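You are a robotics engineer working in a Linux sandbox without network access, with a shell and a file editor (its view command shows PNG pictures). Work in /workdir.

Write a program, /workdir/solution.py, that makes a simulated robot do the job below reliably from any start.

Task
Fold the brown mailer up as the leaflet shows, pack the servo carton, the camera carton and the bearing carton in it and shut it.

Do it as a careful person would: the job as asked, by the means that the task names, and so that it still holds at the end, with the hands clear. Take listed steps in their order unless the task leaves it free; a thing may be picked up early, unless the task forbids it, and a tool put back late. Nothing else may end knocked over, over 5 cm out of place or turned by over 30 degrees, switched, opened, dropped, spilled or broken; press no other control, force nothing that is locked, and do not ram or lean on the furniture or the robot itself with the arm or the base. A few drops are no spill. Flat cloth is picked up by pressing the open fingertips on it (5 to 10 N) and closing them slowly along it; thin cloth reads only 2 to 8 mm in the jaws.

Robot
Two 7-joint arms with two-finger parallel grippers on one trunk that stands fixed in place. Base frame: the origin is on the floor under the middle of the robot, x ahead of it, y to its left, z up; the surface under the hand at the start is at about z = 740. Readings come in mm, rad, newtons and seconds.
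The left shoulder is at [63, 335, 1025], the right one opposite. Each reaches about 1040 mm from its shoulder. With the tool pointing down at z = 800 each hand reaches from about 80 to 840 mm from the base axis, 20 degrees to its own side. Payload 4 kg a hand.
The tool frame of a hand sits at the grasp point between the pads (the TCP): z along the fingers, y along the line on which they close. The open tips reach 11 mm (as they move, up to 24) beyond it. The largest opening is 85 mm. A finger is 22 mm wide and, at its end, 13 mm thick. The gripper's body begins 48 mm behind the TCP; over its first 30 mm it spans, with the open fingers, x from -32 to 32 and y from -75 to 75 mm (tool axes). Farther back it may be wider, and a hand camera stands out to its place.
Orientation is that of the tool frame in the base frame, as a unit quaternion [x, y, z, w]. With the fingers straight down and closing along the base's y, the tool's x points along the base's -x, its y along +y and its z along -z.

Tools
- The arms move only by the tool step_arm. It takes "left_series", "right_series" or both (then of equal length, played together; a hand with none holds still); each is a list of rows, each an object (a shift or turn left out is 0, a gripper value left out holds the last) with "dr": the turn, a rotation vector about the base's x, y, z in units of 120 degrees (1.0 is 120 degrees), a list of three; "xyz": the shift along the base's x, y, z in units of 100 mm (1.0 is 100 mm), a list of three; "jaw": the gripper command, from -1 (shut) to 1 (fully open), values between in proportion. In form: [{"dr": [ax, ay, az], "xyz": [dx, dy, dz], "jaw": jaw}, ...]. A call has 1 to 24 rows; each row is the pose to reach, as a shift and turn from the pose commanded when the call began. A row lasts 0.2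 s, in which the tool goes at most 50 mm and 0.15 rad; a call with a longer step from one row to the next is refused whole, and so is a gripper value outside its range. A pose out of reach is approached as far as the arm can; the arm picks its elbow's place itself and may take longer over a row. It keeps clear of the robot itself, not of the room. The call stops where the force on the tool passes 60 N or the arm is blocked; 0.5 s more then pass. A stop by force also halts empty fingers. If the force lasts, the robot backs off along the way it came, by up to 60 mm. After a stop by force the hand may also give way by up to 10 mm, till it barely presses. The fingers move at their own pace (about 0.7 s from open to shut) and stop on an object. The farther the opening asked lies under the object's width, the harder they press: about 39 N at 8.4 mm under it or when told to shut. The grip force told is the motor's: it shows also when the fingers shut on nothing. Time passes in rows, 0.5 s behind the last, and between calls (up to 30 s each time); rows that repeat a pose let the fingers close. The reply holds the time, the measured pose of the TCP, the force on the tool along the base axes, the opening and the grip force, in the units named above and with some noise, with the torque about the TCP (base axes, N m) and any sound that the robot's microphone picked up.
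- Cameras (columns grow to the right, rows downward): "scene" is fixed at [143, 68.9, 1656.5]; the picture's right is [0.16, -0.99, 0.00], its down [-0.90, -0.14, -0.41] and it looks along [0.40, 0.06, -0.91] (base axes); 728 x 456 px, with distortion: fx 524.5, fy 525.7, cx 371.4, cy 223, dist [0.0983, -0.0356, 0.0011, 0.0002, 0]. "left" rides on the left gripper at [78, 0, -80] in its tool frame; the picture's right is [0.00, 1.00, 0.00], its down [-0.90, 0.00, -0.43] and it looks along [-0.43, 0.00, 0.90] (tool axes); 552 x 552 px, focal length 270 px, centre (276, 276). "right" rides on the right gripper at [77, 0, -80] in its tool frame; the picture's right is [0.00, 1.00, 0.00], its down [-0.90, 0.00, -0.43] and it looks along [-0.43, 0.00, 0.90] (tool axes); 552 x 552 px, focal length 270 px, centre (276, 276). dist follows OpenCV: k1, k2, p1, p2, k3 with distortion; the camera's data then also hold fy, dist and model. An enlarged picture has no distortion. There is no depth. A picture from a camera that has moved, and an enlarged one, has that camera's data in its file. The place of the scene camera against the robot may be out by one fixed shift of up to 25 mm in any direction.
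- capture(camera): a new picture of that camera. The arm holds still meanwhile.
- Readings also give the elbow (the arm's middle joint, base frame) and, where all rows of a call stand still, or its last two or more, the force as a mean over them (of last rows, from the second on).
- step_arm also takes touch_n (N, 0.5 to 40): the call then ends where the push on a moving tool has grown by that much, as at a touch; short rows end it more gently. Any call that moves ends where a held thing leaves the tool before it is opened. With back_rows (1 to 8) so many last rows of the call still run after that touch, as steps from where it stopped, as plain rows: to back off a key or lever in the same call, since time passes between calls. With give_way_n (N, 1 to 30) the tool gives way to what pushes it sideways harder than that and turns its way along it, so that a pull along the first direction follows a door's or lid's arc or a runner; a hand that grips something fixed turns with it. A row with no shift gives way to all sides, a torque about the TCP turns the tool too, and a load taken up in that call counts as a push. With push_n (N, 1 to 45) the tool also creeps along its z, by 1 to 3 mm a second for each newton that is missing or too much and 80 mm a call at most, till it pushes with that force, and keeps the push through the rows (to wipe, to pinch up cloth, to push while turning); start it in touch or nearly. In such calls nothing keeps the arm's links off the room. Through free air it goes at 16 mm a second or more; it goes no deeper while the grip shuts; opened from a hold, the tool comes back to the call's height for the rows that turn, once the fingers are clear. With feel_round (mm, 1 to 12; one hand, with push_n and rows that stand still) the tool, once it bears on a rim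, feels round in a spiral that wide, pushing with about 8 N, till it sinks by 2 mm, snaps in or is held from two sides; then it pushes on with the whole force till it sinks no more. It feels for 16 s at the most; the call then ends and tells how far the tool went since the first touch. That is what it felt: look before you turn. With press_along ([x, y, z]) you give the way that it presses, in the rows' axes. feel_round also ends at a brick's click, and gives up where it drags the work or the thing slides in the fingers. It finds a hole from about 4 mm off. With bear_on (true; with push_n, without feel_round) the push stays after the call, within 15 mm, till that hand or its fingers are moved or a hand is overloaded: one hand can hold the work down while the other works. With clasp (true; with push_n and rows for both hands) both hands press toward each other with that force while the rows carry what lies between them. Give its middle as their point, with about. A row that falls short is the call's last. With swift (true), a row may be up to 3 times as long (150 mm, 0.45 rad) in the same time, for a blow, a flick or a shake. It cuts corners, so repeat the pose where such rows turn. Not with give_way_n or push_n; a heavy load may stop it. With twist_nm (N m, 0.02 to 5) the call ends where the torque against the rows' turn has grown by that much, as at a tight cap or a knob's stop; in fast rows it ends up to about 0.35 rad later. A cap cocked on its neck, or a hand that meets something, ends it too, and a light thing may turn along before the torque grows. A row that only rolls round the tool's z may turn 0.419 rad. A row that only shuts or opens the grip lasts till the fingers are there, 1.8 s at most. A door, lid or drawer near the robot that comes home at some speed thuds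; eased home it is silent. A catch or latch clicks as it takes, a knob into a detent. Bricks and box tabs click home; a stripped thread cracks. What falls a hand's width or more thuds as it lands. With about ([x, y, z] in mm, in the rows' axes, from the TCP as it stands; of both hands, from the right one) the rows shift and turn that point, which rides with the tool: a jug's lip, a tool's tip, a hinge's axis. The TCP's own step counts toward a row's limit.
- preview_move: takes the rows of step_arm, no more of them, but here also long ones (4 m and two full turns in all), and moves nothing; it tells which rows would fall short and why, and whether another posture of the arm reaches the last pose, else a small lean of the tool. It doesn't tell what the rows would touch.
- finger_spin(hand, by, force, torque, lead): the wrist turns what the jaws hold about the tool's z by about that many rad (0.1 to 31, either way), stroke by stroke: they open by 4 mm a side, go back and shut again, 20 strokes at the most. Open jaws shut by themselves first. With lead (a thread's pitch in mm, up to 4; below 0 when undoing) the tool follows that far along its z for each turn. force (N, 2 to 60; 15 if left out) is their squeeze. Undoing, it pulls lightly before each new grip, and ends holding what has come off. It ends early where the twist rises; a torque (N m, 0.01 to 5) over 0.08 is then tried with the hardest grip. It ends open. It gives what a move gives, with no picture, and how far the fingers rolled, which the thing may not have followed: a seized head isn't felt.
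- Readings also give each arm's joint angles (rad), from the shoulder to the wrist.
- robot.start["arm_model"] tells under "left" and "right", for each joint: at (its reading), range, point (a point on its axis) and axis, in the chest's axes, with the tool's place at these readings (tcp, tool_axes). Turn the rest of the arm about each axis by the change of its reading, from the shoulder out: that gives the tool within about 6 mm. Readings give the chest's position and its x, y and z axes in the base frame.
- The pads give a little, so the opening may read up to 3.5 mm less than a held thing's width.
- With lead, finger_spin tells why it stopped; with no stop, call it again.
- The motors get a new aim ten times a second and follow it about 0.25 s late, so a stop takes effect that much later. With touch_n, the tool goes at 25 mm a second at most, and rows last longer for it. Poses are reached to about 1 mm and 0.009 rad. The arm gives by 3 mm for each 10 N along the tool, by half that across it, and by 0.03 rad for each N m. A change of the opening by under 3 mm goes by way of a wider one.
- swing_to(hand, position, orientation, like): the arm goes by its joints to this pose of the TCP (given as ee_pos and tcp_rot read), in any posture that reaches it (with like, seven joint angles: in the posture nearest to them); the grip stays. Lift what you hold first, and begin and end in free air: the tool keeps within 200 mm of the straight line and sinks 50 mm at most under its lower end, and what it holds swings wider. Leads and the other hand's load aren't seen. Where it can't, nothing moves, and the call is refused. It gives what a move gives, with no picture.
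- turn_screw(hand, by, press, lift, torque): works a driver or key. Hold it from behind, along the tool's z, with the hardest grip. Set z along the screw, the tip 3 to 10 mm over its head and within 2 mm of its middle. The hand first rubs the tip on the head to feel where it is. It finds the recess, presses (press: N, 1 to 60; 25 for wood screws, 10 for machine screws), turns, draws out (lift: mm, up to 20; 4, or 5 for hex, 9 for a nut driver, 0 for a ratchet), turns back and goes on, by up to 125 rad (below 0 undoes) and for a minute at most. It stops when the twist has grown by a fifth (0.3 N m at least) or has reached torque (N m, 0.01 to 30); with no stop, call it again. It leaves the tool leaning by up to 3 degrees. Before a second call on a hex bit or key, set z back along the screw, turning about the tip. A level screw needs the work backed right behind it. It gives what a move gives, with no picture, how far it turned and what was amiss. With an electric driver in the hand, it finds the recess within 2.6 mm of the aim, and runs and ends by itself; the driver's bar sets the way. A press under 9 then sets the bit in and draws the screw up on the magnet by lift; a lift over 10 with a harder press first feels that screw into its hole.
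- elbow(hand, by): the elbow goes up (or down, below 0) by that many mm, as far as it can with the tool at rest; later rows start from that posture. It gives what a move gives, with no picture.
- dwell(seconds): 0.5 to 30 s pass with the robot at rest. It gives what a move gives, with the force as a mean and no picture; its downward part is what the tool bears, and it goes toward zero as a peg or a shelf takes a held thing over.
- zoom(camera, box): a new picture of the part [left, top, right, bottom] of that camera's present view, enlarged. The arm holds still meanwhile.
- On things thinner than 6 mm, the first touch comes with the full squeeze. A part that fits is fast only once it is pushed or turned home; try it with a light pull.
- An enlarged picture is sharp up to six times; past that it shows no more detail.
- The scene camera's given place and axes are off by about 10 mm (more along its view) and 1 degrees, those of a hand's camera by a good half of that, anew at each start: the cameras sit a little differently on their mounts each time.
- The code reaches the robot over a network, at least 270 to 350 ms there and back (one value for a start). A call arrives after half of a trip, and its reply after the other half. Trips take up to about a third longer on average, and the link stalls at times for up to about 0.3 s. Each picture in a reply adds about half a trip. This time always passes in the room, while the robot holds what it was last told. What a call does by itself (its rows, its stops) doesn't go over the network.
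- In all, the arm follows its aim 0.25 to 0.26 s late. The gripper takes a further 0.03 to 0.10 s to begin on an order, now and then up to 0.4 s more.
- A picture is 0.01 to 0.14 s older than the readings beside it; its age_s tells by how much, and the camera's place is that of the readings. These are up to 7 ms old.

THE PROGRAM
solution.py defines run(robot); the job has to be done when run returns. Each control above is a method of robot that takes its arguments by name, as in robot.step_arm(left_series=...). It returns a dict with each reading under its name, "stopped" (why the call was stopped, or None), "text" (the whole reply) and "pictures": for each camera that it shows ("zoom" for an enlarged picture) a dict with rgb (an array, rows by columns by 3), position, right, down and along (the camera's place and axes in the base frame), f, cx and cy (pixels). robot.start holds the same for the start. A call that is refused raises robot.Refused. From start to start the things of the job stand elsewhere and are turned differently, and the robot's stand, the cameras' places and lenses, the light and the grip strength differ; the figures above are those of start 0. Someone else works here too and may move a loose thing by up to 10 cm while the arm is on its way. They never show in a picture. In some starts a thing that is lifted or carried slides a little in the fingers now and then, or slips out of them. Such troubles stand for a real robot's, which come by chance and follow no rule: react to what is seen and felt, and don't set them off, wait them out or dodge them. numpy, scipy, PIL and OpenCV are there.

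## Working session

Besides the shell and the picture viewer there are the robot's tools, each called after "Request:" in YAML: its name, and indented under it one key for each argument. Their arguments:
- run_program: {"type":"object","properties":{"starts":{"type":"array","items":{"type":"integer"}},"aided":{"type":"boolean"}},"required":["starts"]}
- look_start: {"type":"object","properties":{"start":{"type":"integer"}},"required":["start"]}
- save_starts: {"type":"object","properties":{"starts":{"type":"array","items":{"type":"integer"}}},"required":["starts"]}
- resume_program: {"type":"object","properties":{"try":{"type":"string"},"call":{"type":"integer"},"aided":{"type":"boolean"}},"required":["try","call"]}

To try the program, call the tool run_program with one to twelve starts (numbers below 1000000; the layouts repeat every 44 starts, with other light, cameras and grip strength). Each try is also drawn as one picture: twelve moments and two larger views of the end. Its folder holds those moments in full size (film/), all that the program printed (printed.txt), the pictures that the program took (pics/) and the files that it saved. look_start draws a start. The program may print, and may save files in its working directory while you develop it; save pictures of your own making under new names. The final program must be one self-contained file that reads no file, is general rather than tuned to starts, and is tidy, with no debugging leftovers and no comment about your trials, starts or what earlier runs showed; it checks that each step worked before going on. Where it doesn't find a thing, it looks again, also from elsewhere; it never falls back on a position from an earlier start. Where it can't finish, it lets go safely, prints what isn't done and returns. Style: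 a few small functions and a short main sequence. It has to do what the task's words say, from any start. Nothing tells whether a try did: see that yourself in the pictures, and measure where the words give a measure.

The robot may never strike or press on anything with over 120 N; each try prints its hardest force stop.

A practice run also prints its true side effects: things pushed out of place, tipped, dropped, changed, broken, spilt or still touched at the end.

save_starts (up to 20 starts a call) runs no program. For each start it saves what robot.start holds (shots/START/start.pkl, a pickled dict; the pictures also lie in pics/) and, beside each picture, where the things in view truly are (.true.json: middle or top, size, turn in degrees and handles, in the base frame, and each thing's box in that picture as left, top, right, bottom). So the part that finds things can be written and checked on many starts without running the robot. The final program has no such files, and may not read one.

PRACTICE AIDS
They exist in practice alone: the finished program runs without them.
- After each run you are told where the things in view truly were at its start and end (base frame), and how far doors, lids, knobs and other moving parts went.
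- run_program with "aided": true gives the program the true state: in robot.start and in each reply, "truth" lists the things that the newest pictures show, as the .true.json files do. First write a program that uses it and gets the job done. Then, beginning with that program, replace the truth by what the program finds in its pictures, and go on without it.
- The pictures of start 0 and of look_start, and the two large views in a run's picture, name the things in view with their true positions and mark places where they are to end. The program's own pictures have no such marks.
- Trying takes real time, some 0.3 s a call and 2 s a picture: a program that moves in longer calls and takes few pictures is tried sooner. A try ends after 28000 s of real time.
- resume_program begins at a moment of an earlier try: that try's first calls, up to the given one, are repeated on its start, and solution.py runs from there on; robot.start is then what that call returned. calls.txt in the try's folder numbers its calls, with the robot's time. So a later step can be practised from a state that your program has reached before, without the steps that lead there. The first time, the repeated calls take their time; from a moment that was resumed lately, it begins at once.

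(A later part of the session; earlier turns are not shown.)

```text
truly, at the end (base frame, mm): brown mailer middle [475.0, 151.0, 741.0], turned -78.0 degrees; pin cap middle [345.0, 468.0, 752.0], turned 90.0 degrees; pin cap middle [410.0, 468.0, 752.0], turned 90.0 degrees; claw link middle [345.0, 545.0, 757.0], turned -90.0 degrees; gear arm middle [410.0, 545.0, 757.0], turned -90.0 degrees; parts board middle [460.0, 520.0, 747.0], turned -90.0 degrees; brown mailer right wall top middle [492.0, 68.0, 802.0], turned to 85.0 degrees (shut 90.0, open 0.0); brown mailer right front ear middle [464.0, 62.0, 770.0], turned to 89.4 degrees (shut 90.0, open 0.0); gear cover middle [538.0, 478.0, 756.0], turned -90.0 degrees; right claw finger middle [532.0, 562.0, 764.0], turned -90.0 degrees; brown mailer right lid wing middle [492.0, 76.0, 778.0], turned to 90.9 degrees (shut 90.0, open 0.0); brown mailer right outer wall middle [493.0, 65.0, 772.0], turned to 89.6 degrees (shut 90.0, open 0.0); brown mailer right inner wall middle [492.0, 71.0, 773.0], turned to 94.3 degrees (shut 90.0, open 0.0); brown mailer left wall top middle [457.0, 234.0, 802.0], turned to 86.5 degrees (shut 90.0, open 0.0); brown mailer lid middle [476.0, 151.0, 801.0], turned to 91.2 degrees (shut 90.0, open 0.0); brown mailer tuck flap middle [427.0, 141.0, 772.0], turned to 88.4 degrees (shut 90.0, open 0.0)
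truly, parts that move: brown mailer tuck flap turns from 90 (shut) to 0 (open) degrees: -0 at the start, -35.3 to 117.5 on the way, 88.4 at the end; brown mailer left outer wall turns from 90 (shut) to 0 (open) degrees: -0 at the start, -0.1 to 90.6 on the way, 89.6 at the end; brown mailer left wall top turns from 90 (shut) to 0 (open) degrees: -0 at the start, -2.9 to 87.8 on the way, 86.5 at the end; brown mailer left front ear turns from 90 (shut) to 0 (open) degrees: -0 at the start, -9.6 to 152.4 on the way, 89.4 at the end; brown mailer left inner wall turns from 90 (shut) to 0 (open) degrees: -0 at the start, -0 to 126.2 on the way, 92.8 at the end; brown mailer left back ear turns from 90 (shut) to 0 (open) degrees: 0 at the start, -0.9 to 146.1 on the way, 90.8 at the end; brown mailer front wall turns from 90 (shut) to 0 (open) degrees: 0 at the start, 0 to 143 on the way, 90.2 at the end; brown mailer right lid wing turns from 90 (shut) to 0 (open) degrees: 0 at the start, 0 to 162.8 on the way, 90.9 at the end
The mailer is folded, packed and shut.

start 40: the program ran to its end; ended at 1305 s after 602 calls; force stops 0; side effects: none; picture: runs/071_start40/film.png
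truly, at the start (base frame, mm): brown mailer middle [414.0, 84.0, 741.0], turned -71.0 degrees; servo carton middle [384.0, -111.0, 750.0], turned -22.0 degrees; brown mailer inside top [418.0, 85.0, 742.0], turned -71.0 degrees; camera carton middle [666.0, -98.0, 748.0], turned -101.0 degrees; bearing carton middle [603.0, -172.0, 748.0], turned 38.0 degrees; blue plug middle [579.0, -385.0, 745.0], turned -90.0 degrees; blue lead middle [471.0, -415.0, 742.0]; brown mailer lid middle [567.0, 137.0, 741.0], turned to -0.0 degrees (shut 90.0, open 0.0); brown mailer back wall middle [492.0, 111.0, 741.0], turned to -0.0 degrees (shut 90.0, open 0.0); blue plug middle [579.0, -445.0, 745.0], turned -90.0 degrees; brown mailer left lid wing middle [535.0, 231.0, 741.0], turned to 0.0 degrees (shut 90.0, open 0.0); brown mailer left back ear middle [455.0, 211.0, 741.0], turned to 0.0 degrees (shut 90.0, open 0.0); brown mailer tuck flap middle [640.0, 162.0, 741.0], turned to -0.0 degrees (shut 90.0, open 0.0); brown mailer right lid wing middle [600.0, 43.0, 741.0], turned to 0.0 degrees (shut 90.0, open 0.0); brown mailer left outer wall middle [376.0, 195.0, 741.0], turned to -0.0 degrees (shut 90.0, open 0.0); brown mailer right back ear middle [525.0, 9.0, 741.0], turned to 0.0 degrees (shut 90.0, open 0.0)
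truly, at the end (base frame, mm): claw link middle [395.0, 495.0, 757.0], turned -90.0 degrees; pin cap middle [395.0, 418.0, 752.0], turned 90.0 degrees; gear arm middle [460.0, 495.0, 757.0], turned -90.0 degrees; pin cap middle [460.0, 418.0, 752.0], turned 90.0 degrees; brown mailer right wall top middle [484.0, 62.0, 802.0], turned to 87.3 degrees (shut 90.0, open 0.0); brown mailer right front ear middle [455.0, 56.0, 770.0], turned to 89.4 degrees (shut 90.0, open 0.0); parts board middle [510.0, 470.0, 747.0], turned -90.0 degrees; brown mailer right lid wing middle [483.0, 69.0, 778.0], turned to 90.0 degrees (shut 90.0, open 0.0); brown mailer right outer wall middle [485.0, 59.0, 772.0], turned to 89.6 degrees (shut 90.0, open 0.0); brown mailer right inner wall middle [483.0, 65.0, 773.0], turned to 92.0 degrees (shut 90.0, open 0.0); brown mailer left wall top middle [453.0, 228.0, 802.0], turned to 89.4 degrees (shut 90.0, open 0.0); right claw finger middle [582.0, 512.0, 764.0], turned -90.0 degrees; brown mailer lid middle [469.0, 145.0, 800.0], turned to 90.9 degrees (shut 90.0, open 0.0); gear cover middle [588.0, 428.0, 756.0], turned -90.0 degrees; brown mailer front wall middle [418.0, 135.0, 771.0], turned to 89.2 degrees (shut 90.0, open 0.0); brown mailer tuck flap middle [420.0, 136.0, 771.0], turned to 88.7 degrees (shut 90.0, open 0.0)
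truly, parts that move: brown mailer lid turns from 90 (shut) to 0 (open) degrees: -0 at the start, -0 to 91.2 on the way, 90.9 at the end; brown mailer back wall turns from 90 (shut) to 0 (open) degrees: -0 at the start, -0.1 to 92.4 on the way, 91.2 at the end; brown mailer left lid wing turns from 90 (shut) to 0 (open) degrees: 0 at the start, 0 to 163.5 on the way, 90.1 at the end; brown mailer left back ear turns from 90 (shut) to 0 (open) degrees: 0 at the start, -0.9 to 149 on the way, 91.2 at the end; brown mailer tuck flap turns from 90 (shut) to 0 (open) degrees: -0 at the start, -35.6 to 116.8 on the way, 88.7 at the end; brown mailer right lid wing turns from 90 (shut) to 0 (open) degrees: 0 at the start, 0 to 163.5 on the way, 90 at the end; brown mailer left outer wall turns from 90 (shut) to 0 (open) degrees: -0 at the start, -0.1 to 90.6 on the way, 89.5 at the end; brown mailer right back ear turns from 90 (shut) to 0 (open) degrees: 0 at the start, -8.5 to 148.8 on the way, 89.5 at the end
make_room: the servo carton is not in the fingers
The mailer is folded, packed and shut.

start 41: the program ran to its end; ended at 1269 s after 611 calls; force stops 0; side effects: none; picture: runs/071_start41/film.png
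truly, at the start (base frame, mm): brown mailer middle [518.0, 130.0, 741.0], turned -77.0 degrees; servo carton middle [605.0, -131.0, 750.0], turned 56.0 degrees; brown mailer inside top [522.0, 131.0, 742.0], turned -77.0 degrees; camera carton middle [410.0, -104.0, 748.0], turned 172.0 degrees; bearing carton middle [728.0, -119.0, 748.0], turned -6.0 degrees; brown mailer left outer wall middle [491.0, 245.0, 741.0], turned to -0.0 degrees (shut 90.0, open 0.0); brown mailer left wall top middle [483.0, 277.0, 741.0], turned to -0.0 degrees (shut 90.0, open 0.0); brown mailer left inner wall middle [476.0, 308.0, 741.0], turned to -0.0 degrees (shut 90.0, open 0.0); brown mailer left front ear middle [416.0, 215.0, 741.0], turned to -0.0 degrees (shut 90.0, open 0.0); brown mailer left back ear middle [571.0, 252.0, 741.0], turned to 0.0 degrees (shut 90.0, open 0.0); pin cap middle [510.0, 418.0, 752.0], turned 90.0 degrees; pin cap middle [445.0, 418.0, 752.0], turned 90.0 degrees; brown mailer front wall middle [439.0, 111.0, 741.0], turned to 0.0 degrees (shut 90.0, open 0.0); brown mailer back wall middle [598.0, 149.0, 741.0], turned to -0.0 degrees (shut 90.0, open 0.0); brown mailer left lid wing middle [653.0, 265.0, 741.0], turned to 0.0 degrees (shut 90.0, open 0.0); brown mailer lid middle [675.0, 168.0, 741.0], turned to -0.0 degrees (shut 90.0, open 0.0)
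truly, at the end (base frame, mm): brown mailer middle [470.0, 143.0, 741.0], turned -79.0 degrees; claw link middle [445.0, 495.0, 757.0], turned -90.0 degrees; pin cap middle [445.0, 418.0, 752.0], turned 90.0 degrees; brown mailer right wall top middle [486.0, 61.0, 802.0], turned to 88.3 degrees (shut 90.0, open 0.0); gear arm middle [510.0, 495.0, 757.0], turned -90.0 degrees; pin cap middle [510.0, 418.0, 752.0], turned 90.0 degrees; brown mailer right front ear middle [458.0, 55.0, 770.0], turned to 89.4 degrees (shut 90.0, open 0.0); brown mailer right outer wall middle [487.0, 58.0, 772.0], turned to 89.5 degrees (shut 90.0, open 0.0); brown mailer right lid wing middle [485.0, 68.0, 778.0], turned to 91.5 degrees (shut 90.0, open 0.0); brown mailer right inner wall middle [485.0, 64.0, 772.0], turned to 91.0 degrees (shut 90.0, open 0.0); parts board middle [560.0, 470.0, 747.0], turned -90.0 degrees; brown mailer left wall top middle [453.0, 226.0, 802.0], turned to 87.0 degrees (shut 90.0, open 0.0); brown mailer lid middle [470.0, 143.0, 800.0], turned to 91.3 degrees (shut 90.0, open 0.0); brown mailer front wall middle [419.0, 133.0, 771.0], turned to 89.6 degrees (shut 90.0, open 0.0); brown mailer tuck flap middle [422.0, 134.0, 771.0], turned to 88.2 degrees (shut 90.0, open 0.0); brown mailer left outer wall middle [453.0, 229.0, 772.0], turned to 89.6 degrees (shut 90.0, open 0.0)
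truly, parts that move: brown mailer left outer wall turns from 90 (shut) to 0 (open) degrees: -0 at the start, -0 to 90.6 on the way, 89.6 at the end; brown mailer left wall top turns from 90 (shut) to 0 (open) degrees: -0 at the start, -3.1 to 87.9 on the way, 87 at the end; brown mailer left inner wall turns from 90 (shut) to 0 (open) degrees: -0 at the start, -0 to 124 on the way, 92.3 at the end; brown mailer left front ear turns from 90 (shut) to 0 (open) degrees: -0 at the start, -7.2 to 151.7 on the way, 89.4 at the end; brown mailer left back ear turns from 90 (shut) to 0 (open) degrees: 0 at the start, -1 to 147.1 on the way, 91.2 at the end; brown mailer front wall turns from 90 (shut) to 0 (open) degrees: 0 at the start, 0 to 141.9 on the way, 89.6 at the end; brown mailer back wall turns from 90 (shut) to 0 (open) degrees: -0 at the start, -0.1 to 92.4 on the way, 90.8 at the end; brown mailer left lid wing turns from 90 (shut) to 0 (open) degrees: 0 at the start, 0 to 164.1 on the way, 90.2 at the end
The mailer is folded, packed and shut.

start 42: the program ran to its end; ended at 1281 s after 600 calls; force stops 0; side effects: none; picture: runs/071_start42/film.png
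truly, at the start (base frame, mm): brown mailer middle [404.0, 188.0, 741.0], turned -149.0 degrees; servo carton middle [348.0, -33.0, 750.0], turned -175.0 degrees; brown mailer inside top [406.0, 185.0, 742.0], turned -149.0 degrees; camera carton middle [495.0, -200.0, 748.0], turned 40.0 degrees; bearing carton middle [624.0, -99.0, 748.0], turned -43.0 degrees; blue plug middle [529.0, -335.0, 745.0], turned -90.0 degrees; brown mailer left front ear middle [454.0, 311.0, 741.0], turned to -0.0 degrees (shut 90.0, open 0.0); brown mailer tuck flap middle [527.0, -16.0, 741.0], turned to -0.0 degrees (shut 90.0, open 0.0); brown mailer left outer wall middle [505.0, 249.0, 741.0], turned to -0.0 degrees (shut 90.0, open 0.0); brown mailer left wall top middle [533.0, 266.0, 741.0], turned to -0.0 degrees (shut 90.0, open 0.0); brown mailer front wall middle [362.0, 258.0, 741.0], turned to 0.0 degrees (shut 90.0, open 0.0); brown mailer left inner wall middle [561.0, 282.0, 741.0], turned to -0.0 degrees (shut 90.0, open 0.0); blue lead middle [421.0, -365.0, 742.0]; blue plug middle [529.0, -395.0, 745.0], turned -90.0 degrees; brown mailer right lid wing middle [402.0, -2.0, 741.0], turned to 0.0 degrees (shut 90.0, open 0.0); brown mailer left back ear middle [537.0, 174.0, 741.0], turned to 0.0 degrees (shut 90.0, open 0.0)
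truly, at the end (base frame, mm): pin cap middle [345.0, 468.0, 752.0], turned 90.0 degrees; pin cap middle [410.0, 468.0, 752.0], turned 90.0 degrees; claw link middle [345.0, 545.0, 757.0], turned -90.0 degrees; gear arm middle [410.0, 545.0, 757.0], turned -90.0 degrees; brown mailer right wall top middle [488.0, 61.0, 802.0], turned to 83.6 degrees (shut 90.0, open 0.0); parts board middle [460.0, 520.0, 747.0], turned -90.0 degrees; gear cover middle [538.0, 478.0, 756.0], turned -90.0 degrees; brown mailer right outer wall middle [488.0, 58.0, 772.0], turned to 89.6 degrees (shut 90.0, open 0.0); brown mailer right lid wing middle [488.0, 69.0, 778.0], turned to 90.7 degrees (shut 90.0, open 0.0); brown mailer right inner wall middle [487.0, 64.0, 773.0], turned to 95.7 degrees (shut 90.0, open 0.0); right claw finger middle [532.0, 562.0, 764.0], turned -90.0 degrees; brown mailer left wall top middle [461.0, 228.0, 802.0], turned to 80.2 degrees (shut 90.0, open 0.0); brown mailer lid middle [476.0, 145.0, 800.0], turned to 91.6 degrees (shut 90.0, open 0.0); brown mailer front wall middle [424.0, 137.0, 771.0], turned to 90.2 degrees (shut 90.0, open 0.0); brown mailer tuck flap middle [426.0, 137.0, 772.0], turned to 88.0 degrees (shut 90.0, open 0.0); brown mailer left outer wall middle [461.0, 231.0, 772.0], turned to 89.6 degrees (shut 90.0, open 0.0)
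truly, parts that move: brown mailer left front ear turns from 90 (shut) to 0 (open) degrees: -0 at the start, -16.4 to 153.7 on the way, 90.2 at the end; brown mailer tuck flap turns from 90 (shut) to 0 (open) degrees: -0 at the start, -35.4 to 117 on the way, 88 at the end; brown mailer left outer wall turns from 90 (shut) to 0 (open) degrees: -0 at the start, -0 to 90.5 on the way, 89.6 at the end; brown mailer left wall top turns from 90 (shut) to 0 (open) degrees: -0 at the start, -2.3 to 84 on the way, 80.2 at the end; brown mailer front wall turns from 90 (shut) to 0 (open) degrees: 0 at the start, 0 to 145.7 on the way, 90.2 at the end; brown mailer left inner wall turns from 90 (shut) to 0 (open) degrees: -0 at the start, -0 to 125.1 on the way, 99 at the end; brown mailer right lid wing turns from 90 (shut) to 0 (open) degrees: 0 at the start, 0 to 172 on the way, 90.7 at the end; brown mailer left back ear turns from 90 (shut) to 0 (open) degrees: 0 at the start, -0.9 to 143.1 on the way, 90 at the end
The mailer is folded, packed and shut.
```

```bash
cd /workdir; ls; wc -l dev/src/*.py; cat dev/mk
```

```text
__pycache__
dev
pics
runs
shots
solution.py
start0
  183 dev/src/a_geometry.py
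  264 dev/src/b_vision.py
  246 dev/src/c_hands.py
  124 dev/src/d_plan.py
  104 dev/src/e_look.py
  181 dev/src/f_cartons.py
  363 dev/src/g_fold.py
   70 dev/src/h_main.py
 1535 total
#!/usr/bin/env python3
"""mk final | mk [first[:last]] [from=RUN] [fail=N]"""
import sys,glob,pickle,zlib,base64,os,time
os.chdir('/workdir')
src=''.join(open(f).read() for f in sorted(glob.glob('dev/src/*.py')))
args=sys.argv[1:]
if args!=['final']:
    o=dict(a.split('=') for a in args if '=' in a); r=([a for a in args if '=' not in a] or ['0:'])[0].split(':')+['']
    first=int(r[0] or 0); resume=None
    if 'from' in o:
        d=glob.glob('runs/'+o['from']+'*')[0]; n,s=pickle.loads(zlib.decompress(open(d+'/state%02d.pk'%first,'rb').read()))
        resume=(n,base64.b64encode(zlib.compress(pickle.dumps(s))).decode()); print('resume',os.path.basename(d),'call',n)
    src+='\nFIRST, LAST, MAXFAIL = %d, %s, %s\nRESUME = %r\n'%(first,r[1] or None,o.get('fail',3),resume)+open('dev/debug.py').read()
    if 'extra' in o: src+=open(o['extra']).read()
open('solution.py','w').write(src); compile(src,'solution.py','exec'); print(len(src.split('\n')),'lines',time.strftime('%H:%M'))
```

```bash
cd /workdir; cat dev/src/a_geometry.py dev/src/b_vision.py
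```

```text
"""Folds the mailer, packs the three cartons into it and shuts it.

Lengths are in mm and angles in degrees; heights count from the table top. The mailer's own
frame lies in the middle of its floor, with x toward the lid and y to the left.
"""
import contextlib
import itertools
import re

import cv2
import numpy as np
from scipy.spatial.transform import Rotation

TABLE = np.array([0, 0, 740.0])
SIDE = {'left': 1, 'right': -1}


class Failed(Exception):
    """A step did not work; the text says what is not done."""


# ---------------------------------------------------------------- geometry

def vec(*values):
    return np.array(values, float)


def unit(vector):
    return vector / np.linalg.norm(vector)


def sin(angle):
    return np.sin(np.radians(angle))


def cos(angle):
    return np.cos(np.radians(angle))


def wrap(angle, period=360):
    return (angle + period / 2) % period - period / 2


def turn(rotation_vector):
    return cv2.Rodrigues(np.radians(vec(*rotation_vector)))[0]


def grid(*axes):
    return np.stack(np.meshgrid(*axes, indexing='ij'), -1).reshape(-1, len(axes)).astype(float)


def place(points, spots):
    """Points of a thing in the base frame, for one (x, y, yaw) of the thing or for many."""
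    x, y, yaw = np.moveaxis(np.asarray(spots, float)[..., None], -2, 0)
    px, py, pz = np.asarray(points, float).T
    return np.stack(np.broadcast_arrays(x + cos(yaw) * px - sin(yaw) * py,
                                        y + sin(yaw) * px + cos(yaw) * py, pz), -1)


def pose(x, y, z, lean_x=0, lean_y=0, azimuth=180, gap=0):
    """A hand's pose: where its fingertips are, the way the tool's back leans, the side its
    camera is on, and the opening of the fingers."""
    return vec(x, y, z, lean_x, lean_y, azimuth, gap)


def shift(x=0, y=0, z=0):
    return vec(x, y, z, 0, 0, 0, 0)


def with_gap(q, gap):
    return vec(*q[:6], gap)


class Frame:
    """The place of a thing on the table."""

    def __init__(self, x, y, yaw):
        self.spot = vec(x, y, yaw)

    def along(self, x, y):
        return place([(x, y, 0)], (0, 0, self.spot[2]))[0, :2]

    def at(self, x, y, z, lean_x=0, lean_y=0, azimuth=180, gap=0):
        """A hand's pose that is given in this frame."""
        return pose(*place([(x, y, z)], self.spot)[0], *self.along(lean_x, lean_y),
                    azimuth + self.spot[2], gap)

    def local(self, spot):
        """The x and y of a place in this frame."""
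        return place([(*(spot - self.spot)[:2], 0)], (0, 0, -self.spot[2]))[0, :2]

    def near(self, spot, mm, degrees):
        error = self.spot - spot
        return np.hypot(*error[:2]) < mm and abs(wrap(error[2])) < degrees


# ---------------------------------------------------------------- the mailer

def list_panels():
    """name: (the panel it hangs on, the way it points, how far out its crease is, outline)"""
    def scaled(points, sx, sy):
        return [(sx * x, sy * y) for x, y in points]

    def across(points):
        return points + scaled(points[::-1], 1, -1)

    def lengthwise(points):
        return points + scaled(points[::-1], -1, 1)

    panels = {
        'floor': (None, (0, 0), 0, across([(-51.2, 87.2), (51.2, 87.2)])),
        'front': ('floor', (-1, 0), 51.2, across(
            [(-51.2, 84.6), (-111.8, 84.6), (-111.8, 11.3), (-106, 9.5), (-101.5, 3)])),
        'back': ('floor', (1, 0), 51.2, across([(51.2, 84.6), (111.7, 84.6)])),
        'lid': ('back', (1, 0), 111.7, across([(111.7, 77.7), (211.4, 77.7)])),
        'tuck': ('lid', (1, 0), 211.4, across(
            [(211.4, 72.8), (244, 72.8), (252.5, 70.7), (259.7, 65.7), (264, 59.5), (266, 51)]))}
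    ear = [(54.5, 84.6), (55.5, 129), (58.4, 131.4), (94, 131.4), (108.4, 106.8), (109.8, 84.6)]
    wing = [(115, 77.7), (115.5, 84), (119.7, 95.5), (124.9, 103.1), (132.3, 111), (143.1, 120),
            (155.5, 128.8), (187, 128.8), (206, 77.7)]
    for side, s in SIDE.items():
        for name, parent, crease, outline in (
                ('front ear', 'front', 84.6, scaled(ear, -1, 1)),
                ('back ear', 'back', 84.6, ear),
                ('wing', 'lid', 77.7, wing),
                ('outer', 'floor', 87.2, lengthwise([(52.6, 87.2), (52.6, 147.8)])),
                ('ridge', side + ' outer', 147.8, lengthwise([(48.7, 147.8), (48.7, 153.2)])),
                ('inner', side + ' ridge', 153.2,
                 lengthwise([(48.5, 153.2), (45.5, 212), (10, 212), (8, 214.5)]))):
            panels[f'{side} {name}'] = (parent, (0, s), crease, scaled(outline, 1, s))
    return panels


def rim_of(outline, spacing=7):
    """Points along an outline, each with the direction that points out of it."""
    corners = np.c_[outline, np.ones(len(outline))]
    up = (0, 0, np.sign(cv2.contourArea(np.float32(outline), oriented=True)))
    points, outward = [], []
    for a, b in zip(corners, np.roll(corners, -1, 0)):
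        length = np.linalg.norm(b - a)
        count = int(length / spacing)
        points += [a + (b - a) * (k + .5) / count for k in range(count)]
        outward += [np.cross(b - a, up) / length] * count
    return np.array(points), np.array(outward)


PANELS = list_panels()
RIMS = {name: rim_of(panel[3]) for name, panel in PANELS.items()}
CREASES = list(PANELS)[1:]


class Mailer(Frame):
    """The mailer's place and the angles of its creases, as last seen and as expected."""

    def __init__(self, x, y, yaw, angles=None):
        super().__init__(x, y, yaw)
        self.angles = dict.fromkeys(CREASES, 0.0) | (angles or {})
        self.expected = dict.fromkeys(CREASES, (0, .3))

    def expect(self, angles, doubt):
        self.angles.update(angles)
        self.expected.update({name: (angle, doubt) for name, angle in angles.items()})

    def hinged(self):
        """The turn and shift of each panel from where it lies in the flat blank."""
        moves = {'floor': (np.eye(3), np.zeros(3))}
        for name in CREASES:
            parent, (dx, dy), crease, _ = PANELS[name]
            fold, hinge = turn(vec(dy, -dx, 0) * self.angles[name]), vec(dx * crease, dy * crease, 1)
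            turned, shifted = moves[parent]
            moves[name] = turned @ fold, shifted + turned @ (hinge - fold @ hinge)
        return moves

    def outlines(self):
        return [place(np.c_[PANELS[name][3], np.ones(len(PANELS[name][3]))] @ turned.T + shifted, self.spot)
                for name, (turned, shifted) in self.hinged().items()]

    def rim(self, out=0.0, up=0.0):
        """The edge points of all panels in the mailer's frame, moved out of and off each panel."""
        return np.vstack([(RIMS[name][0] + out * RIMS[name][1] + (0, 0, up)) @ turned.T + shifted
                          for name, (turned, shifted) in self.hinged().items()])


# ---------------------------------------------------------------- seeing

CARD, MAT = 1, -1


class Camera:
    """What is learnt about a camera: the shift and turn of its mount, the shift of its arm's
    readings, and its colour cast."""
    DOUBT = [4, 4, 8, .5, .5, .5, 1.5, 1.5, 1.5]

    def __init__(self):
        self.error, self.cast = np.zeros(9), 0.0


class View:
    """A picture, with its pixels sorted into brown card, blue mat and all else."""

    def __init__(self, picture, camera):
        self.picture, self.camera = picture, camera
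        self.axes = np.array([picture['right'], picture['down'], picture['along']])
        self.rgb = cv2.GaussianBlur(np.float32(picture['rgb']), (0, 0), .7) + 4
        self.warmth = self.rgb[..., 0] - self.rgb[..., 2]
        self.sort_pixels()

    def sort_pixels(self):
        red, green, blue = np.moveaxis(np.log(self.rgb), 2, 0)
        self.tint, self.greenness = red - blue - self.camera.cast, green - (red + blue) / 2
        plain = (abs(self.greenness - .04) < .12) & (self.rgb.max(2) > 30)
        warm = self.tint > np.where(self.rgb[..., 0] > 250, .1, .2)
        self.kind = np.float32(CARD * (plain & warm & (self.tint < 1.2))
                               + MAT * (plain & (self.tint < -.1) & (self.tint > -.8)))

    def local(self, points):
        mount, twist, arm = self.camera.error.reshape(3, 3)
        return (points + (TABLE + arm - self.picture['position'])) @ (turn(twist) @ self.axes).T + mount

    def project(self, points):
        picture, local = self.picture, self.local(points)
        x, y = np.moveaxis(local[..., :2] / np.maximum(local[..., 2:], 10), -1, 0)
        if 'dist' in picture:
            k1, k2, p1, p2, k3 = picture['dist']
            r2 = np.minimum(x * x + y * y, 1.5)
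            gain = 1 + r2 * (k1 + r2 * (k2 + r2 * k3))
            x, y = (x * gain + 2 * p1 * x * y + p2 * (r2 + 2 * x * x),
                    y * gain + 2 * p2 * x * y + p1 * (r2 + 2 * y * y))
        return np.stack([picture['cx'] + picture['f'] * x,
                         picture['cy'] + picture.get('fy', picture['f']) * y], -1) - .5

    def ground(self):
        """Where the line of sight through each pixel meets the table."""
        picture, (rows, columns) = self.picture, np.indices(self.kind.shape)
        rays = np.dstack([columns - picture['cx'], rows - picture['cy'], 0 * rows + picture['f']]) @ self.axes
        eye = picture['position'] - TABLE
        return eye - rays * eye[2] / np.minimum(rays[..., 2:], -1)

    def cover(self, outlines):
        """The pixels that these outlines fill."""
        mask = np.zeros(self.kind.shape, np.uint8)
        for outline in outlines:
            if self.local(outline)[:, 2].min() > 10:
                cv2.fillPoly(mask, [np.int32(self.project(outline) * 16)], 1, shift=4)
        return mask


def read(image, pixels, smooth=False):
    """The image's values at rows of pixels; 0 outside it."""
    return cv2.remap(image, np.float32(pixels), None, cv2.INTER_LINEAR if smooth else cv2.INTER_NEAREST)


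def search(views, mailer, spots):
    """Of these places, the one where most of the mailer's edges have card inside and mat outside."""
    inner, outer, scores = mailer.rim(-10)[::6], mailer.rim(14)[::6], []
    for some in np.array_split(spots, len(spots) // 4000 + 1):
        pairs = [read(view.kind, view.project(place(inner, some)))
                 - read(view.kind, view.project(place(outer, some))) for view in views]
        scores.append((np.hstack(pairs) == CARD - MAT).sum(1))
    return spots[np.hstack(scores).argmax()]


def match_edges(view, mailer, reach):
    """Looks for the step from card to mat near each point of the mailer's expected silhouette.
    Gives the points found, the way out at each, where the step lies that way and how sure it is,
    and the share of the points in sight that were found."""
    points, beside, above = (place(mailer.rim(*by), mailer.spot) for by in ((0, 0), (1, 0), (0, 1)))
    pixels = view.project(points)
    tangent = view.project(points + np.cross(above - points, beside - points)) - pixels
    way = tangent[:, ::-1] * (1, -1) / (np.linalg.norm(tangent, axis=1, keepdims=True) + 1e-9)
    mask = np.float32(view.cover(mailer.outlines()))
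    way *= np.diff(read(mask, pixels[:, None] + vec(3, -3)[:, None] * way[:, None]))
    line = pixels[:, None] + np.arange(-reach - 3, reach + 4)[:, None] * way[:, None]
    kind, warmth = (np.lib.stride_tricks.sliding_window_view(values, 7, 1)
                    for values in (read(view.kind, line), read(view.warmth, line, True)))
    step = (kind[..., 0] == CARD) & (kind[..., 6] == MAT)
    strength = step * (warmth[..., :3].sum(2) - warmth[..., 4:].sum(2))
    best = (strength * np.exp(-np.linspace(-1, 1, 2 * reach + 1) ** 2 / 2)).argmax(1)
    found = np.flatnonzero(strength.max(1) > 40)
    profile = warmth[found, best[found]]
    card_share = ((profile - profile[:, 6:]) / (profile[:, :1] - profile[:, 6:])).clip(0, 1)
    thickness = abs(((view.project(above) - pixels) * way).sum(1))[found]
    offset = best[found] - reach - 3.5 + card_share.sum(1) - thickness
    noise = np.hypot(.5, .5 * view.picture['f'] / view.local(points[found])[:, 2])
    in_sight = way.any(1) & (kind[:, reach, [0, 6]] != 0).all(1)
    return found, way[found], (pixels[found] * way[found]).sum(1) + offset, noise, in_sight.sum()


def fit(views, mailer, cameras=(), reaches=(14, 14, 8, 8, 4, 3, 3)):
    """Moves and bends the mailer, and corrects these cameras, till its edges match the views.
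    Gives the share of the visible edges that match, and how far off its place may be."""
    def put(values):
        mailer.spot = values[:3]
        mailer.angles = dict(zip(CREASES, values[3:]))
        for camera, error in zip(cameras, values[3 + len(CREASES):].reshape(-1, 9)):
            camera.error = error

    def misses(values):
        put(values)
        points = place(mailer.rim(), mailer.spot)
        return np.hstack([((view.project(points[found]) * way).sum(1) - seen) / noise
                          for view, (found, way, seen, noise, _) in zip(views, matches)])

    usual, leeway = np.transpose(list(mailer.expected.values()))
    errors = [camera.error for camera in cameras]
    values = np.hstack([mailer.spot, list(mailer.angles.values()), *errors])
    expected = np.hstack([mailer.spot, usual, *errors])
    doubt = np.hstack([5, 5, 2, leeway, Camera.DOUBT * len(cameras)])
    for reach in reaches:
        matches = [match_edges(view, mailer, reach) for view in views]
        miss = misses(values)
        slopes = np.stack([(misses(values + nudge) - miss) / .01 for nudge in .01 * np.eye(len(values))], 1)
        weighted = slopes.T / (1 + (3 * miss / reach) ** 2)
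        spread = np.linalg.inv(weighted @ slopes + np.diag(doubt ** -2))
        values = values - spread @ (weighted @ miss + (values - expected) / doubt ** 2)
        put(values)
    matched = (abs(miss) < 2.5).sum() / max(sum(match[4] for match in matches), 30)
    return matched, np.sqrt(np.diag(spread)[:3] @ (1, 1, 4))


def likeliest_angle(views, mailer, table, crease, usual):
    """The angle of this crease at which the mailer covers the most card and the least mat, on the table."""
    def evidence(view):
        square = np.ones((7, 7), np.uint8)
        on_table = read(table.support, cells(view.ground())) > 15
        return cv2.erode(view.kind, square).clip(0, 1) * on_table + cv2.dilate(view.kind, square).clip(-1, 0)

    def overlap(angle):
        outlines = Mailer(*mailer.spot, mailer.angles | {crease: angle}).outlines()
        return sum((image * view.cover(outlines)).sum() for view, image in zip(views, images)) - 5 * abs(angle - usual)

    images = list(map(evidence, views))
    return max(range(usual % 5, usual + 15, 5), key=overlap)


def learn_casts(views, mailer):
    """Sets each camera's colour cast from the tints of the blank and of the mat around it."""
    inner, outer = (place(mailer.rim(out), mailer.spot) for out in (-10, 14))
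    for camera in {view.camera for view in views}:
        tints = np.hstack([read(view.tint, view.project(np.stack([inner, outer])))
                           for view in views if view.camera is camera])
        card, mat = tints[:, (tints[0] > .1) & (tints[1] < .1) & (tints[1] != 0)]
        if len(mat) > 30:
            camera.cast += (np.median(card) + 2 * np.median(mat)) / 3
    for view in views:
        view.sort_pixels()


# ---------------------------------------------------------------- the table and the cartons

CELL = 5
MAP_X, MAP_Y = np.arange(100, 950, CELL), np.arange(-450, 700, CELL)
MAP = grid(MAP_X, MAP_Y, [0]).reshape(len(MAP_X), len(MAP_Y), 3)
CARTONS = {'camera': (46, 46, 16), 'bearing': (50, 36, 16), 'servo': (56, 42, 21)}


def cells(points):
    return (points[..., 1::-1] - (MAP_Y[0], MAP_X[0])) / CELL


def patches(outlines):
    """The map's cells under these outlines."""
    mask = np.zeros(MAP.shape[:2], np.uint8)
    for outline in outlines:
        cv2.fillPoly(mask, [np.int32(cells(outline).round())], 1)
    return mask


def filled(mask, size):
    """The mask with its holes and bays of less than so many cells filled."""
    return cv2.morphologyEx(np.uint8(mask), cv2.MORPH_CLOSE, np.ones((size, size), np.uint8))


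def depth_in(mask):
    """How far each cell lies inside the mask; below 0 outside it."""
    inside, outside = (cv2.distanceTransform(np.uint8(part), cv2.DIST_L2, 5) for part in (mask > 0, mask == 0))
    return (inside - outside) * CELL


def distance_to(spot):
    return np.linalg.norm(MAP[..., :2] - spot[:2], axis=2)


def mat_seen(views, mailer):
    """The cells where the mat is bare or lies under the mailer, and the mat's front edge."""
    square = np.ones((5, 5), np.uint8)
    bare = np.max([cv2.morphologyEx(np.uint8(read(view.kind, view.project(MAP)) == MAT), cv2.MORPH_OPEN, square)
                   for view in views], 0)
    _, parts = cv2.connectedComponents(filled(bare | patches(mailer.outlines()), 5))
    mat = parts == parts.flat[distance_to(mailer.spot).argmin()]
    front = MAP_X[((mat & bare).sum(1) > 30).argmax()]
    return mat & (MAP[..., 0] >= front), front


def carton_pixels(view, mailer, name):
    """1 where the view shows this carton's colour, 0.5 for white, -1 for the mat, the mailer and
    the other cartons, and a little less than 0 for all else."""
    tint, greenness, red = view.tint, view.greenness, view.rgb[..., 0]
    on_mailer = (cv2.dilate(view.cover(mailer.outlines()), np.ones((5, 5))) > 0) & (view.kind == CARD)
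    bright = red > min(1.3 * np.median(red[view.kind == MAT]), 250)
    colours = {'camera': (greenness > .14) & (tint < -.15),
               'bearing': (abs(greenness - .15) < .3) & (tint > np.where(bright, .25, .7)) & ~on_mailer,
               'servo': (greenness < -.14) & (tint < .1)}
    other = (view.kind == MAT) | on_mailer | np.any(list(colours.values()), 0)
    floor = place(grid(range(-40, 41, 5), range(-70, 71, 5), [0]), mailer.spot)
    floor_tint = np.median(read(tint, view.project(floor[None])))
    print_on_mailer = on_mailer & (abs(tint - floor_tint) > .15) & (floor_tint > .2)
    return np.float32(np.select([view.rgb.max(2) < 35, colours[name], print_on_mailer, other, bright],
                                [-.01, 1, -.1, -1, .5], -.1))


def carton_corners(name):
    length, width, height = CARTONS[name]
    return grid((-length / 2, length / 2), (-width / 2, width / 2), (0, height))


def find_carton(views, mailer, name, likely):
    """The place of a carton, or None; likely is a map of where its middle may lie."""
    images = [carton_pixels(view, mailer, name) for view in views]
    tops = np.array([read(image, view.project(MAP + (0, 0, CARTONS[name][2])))
                     for view, image in zip(views, images)])
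    seen = np.maximum((tops != 0).sum(0), 1)
    colour, ground = (np.float32((tops == value).sum(0) / seen) for value in (1, -1))
    middle, large = (cv2.boxFilter(3 * colour - .5 * ground, -1, (n, n), normalize=False) for n in (15, 23))
    island = (cv2.blur(colour, (7, 7)) - (large - middle) / 304 - .4) * likely
    if island.max() < .15:
        return None

    def overlap(spot):
        total = 0
        for view, image in zip(views, images):
            corners = view.project(place(carton_corners(name), spot)) * 2
            (left, top), (right, bottom) = np.int32(corners.min(0) - 2), np.int32(corners.max(0) + 3)
            if max(right - left, bottom - top) < 600:
                mask = np.zeros((bottom - top, right - left), np.uint8)
                cv2.fillConvexPoly(mask, cv2.convexHull(np.int32((corners - (left, top)) * 16)), 1, shift=4)
                part = cv2.warpAffine(image, np.float32([[2, 0, -left], [0, 2, -top]]), mask.shape[::-1])
                total += (part * mask).sum()
        return total

    spot = MAP.reshape(-1, 3)[island.argmax()]
    spot = max(spot + grid((-8, 0, 8), (-8, 0, 8), range(0, 180, 15)), key=overlap)
    for size in (4, 3, 2, 1.5, 1, .5):
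        spot = max(spot + size * grid((0, -1, 1), (0, -1, 1), (0, -1.5, 1.5)), key=overlap)
    return Frame(*spot)
```

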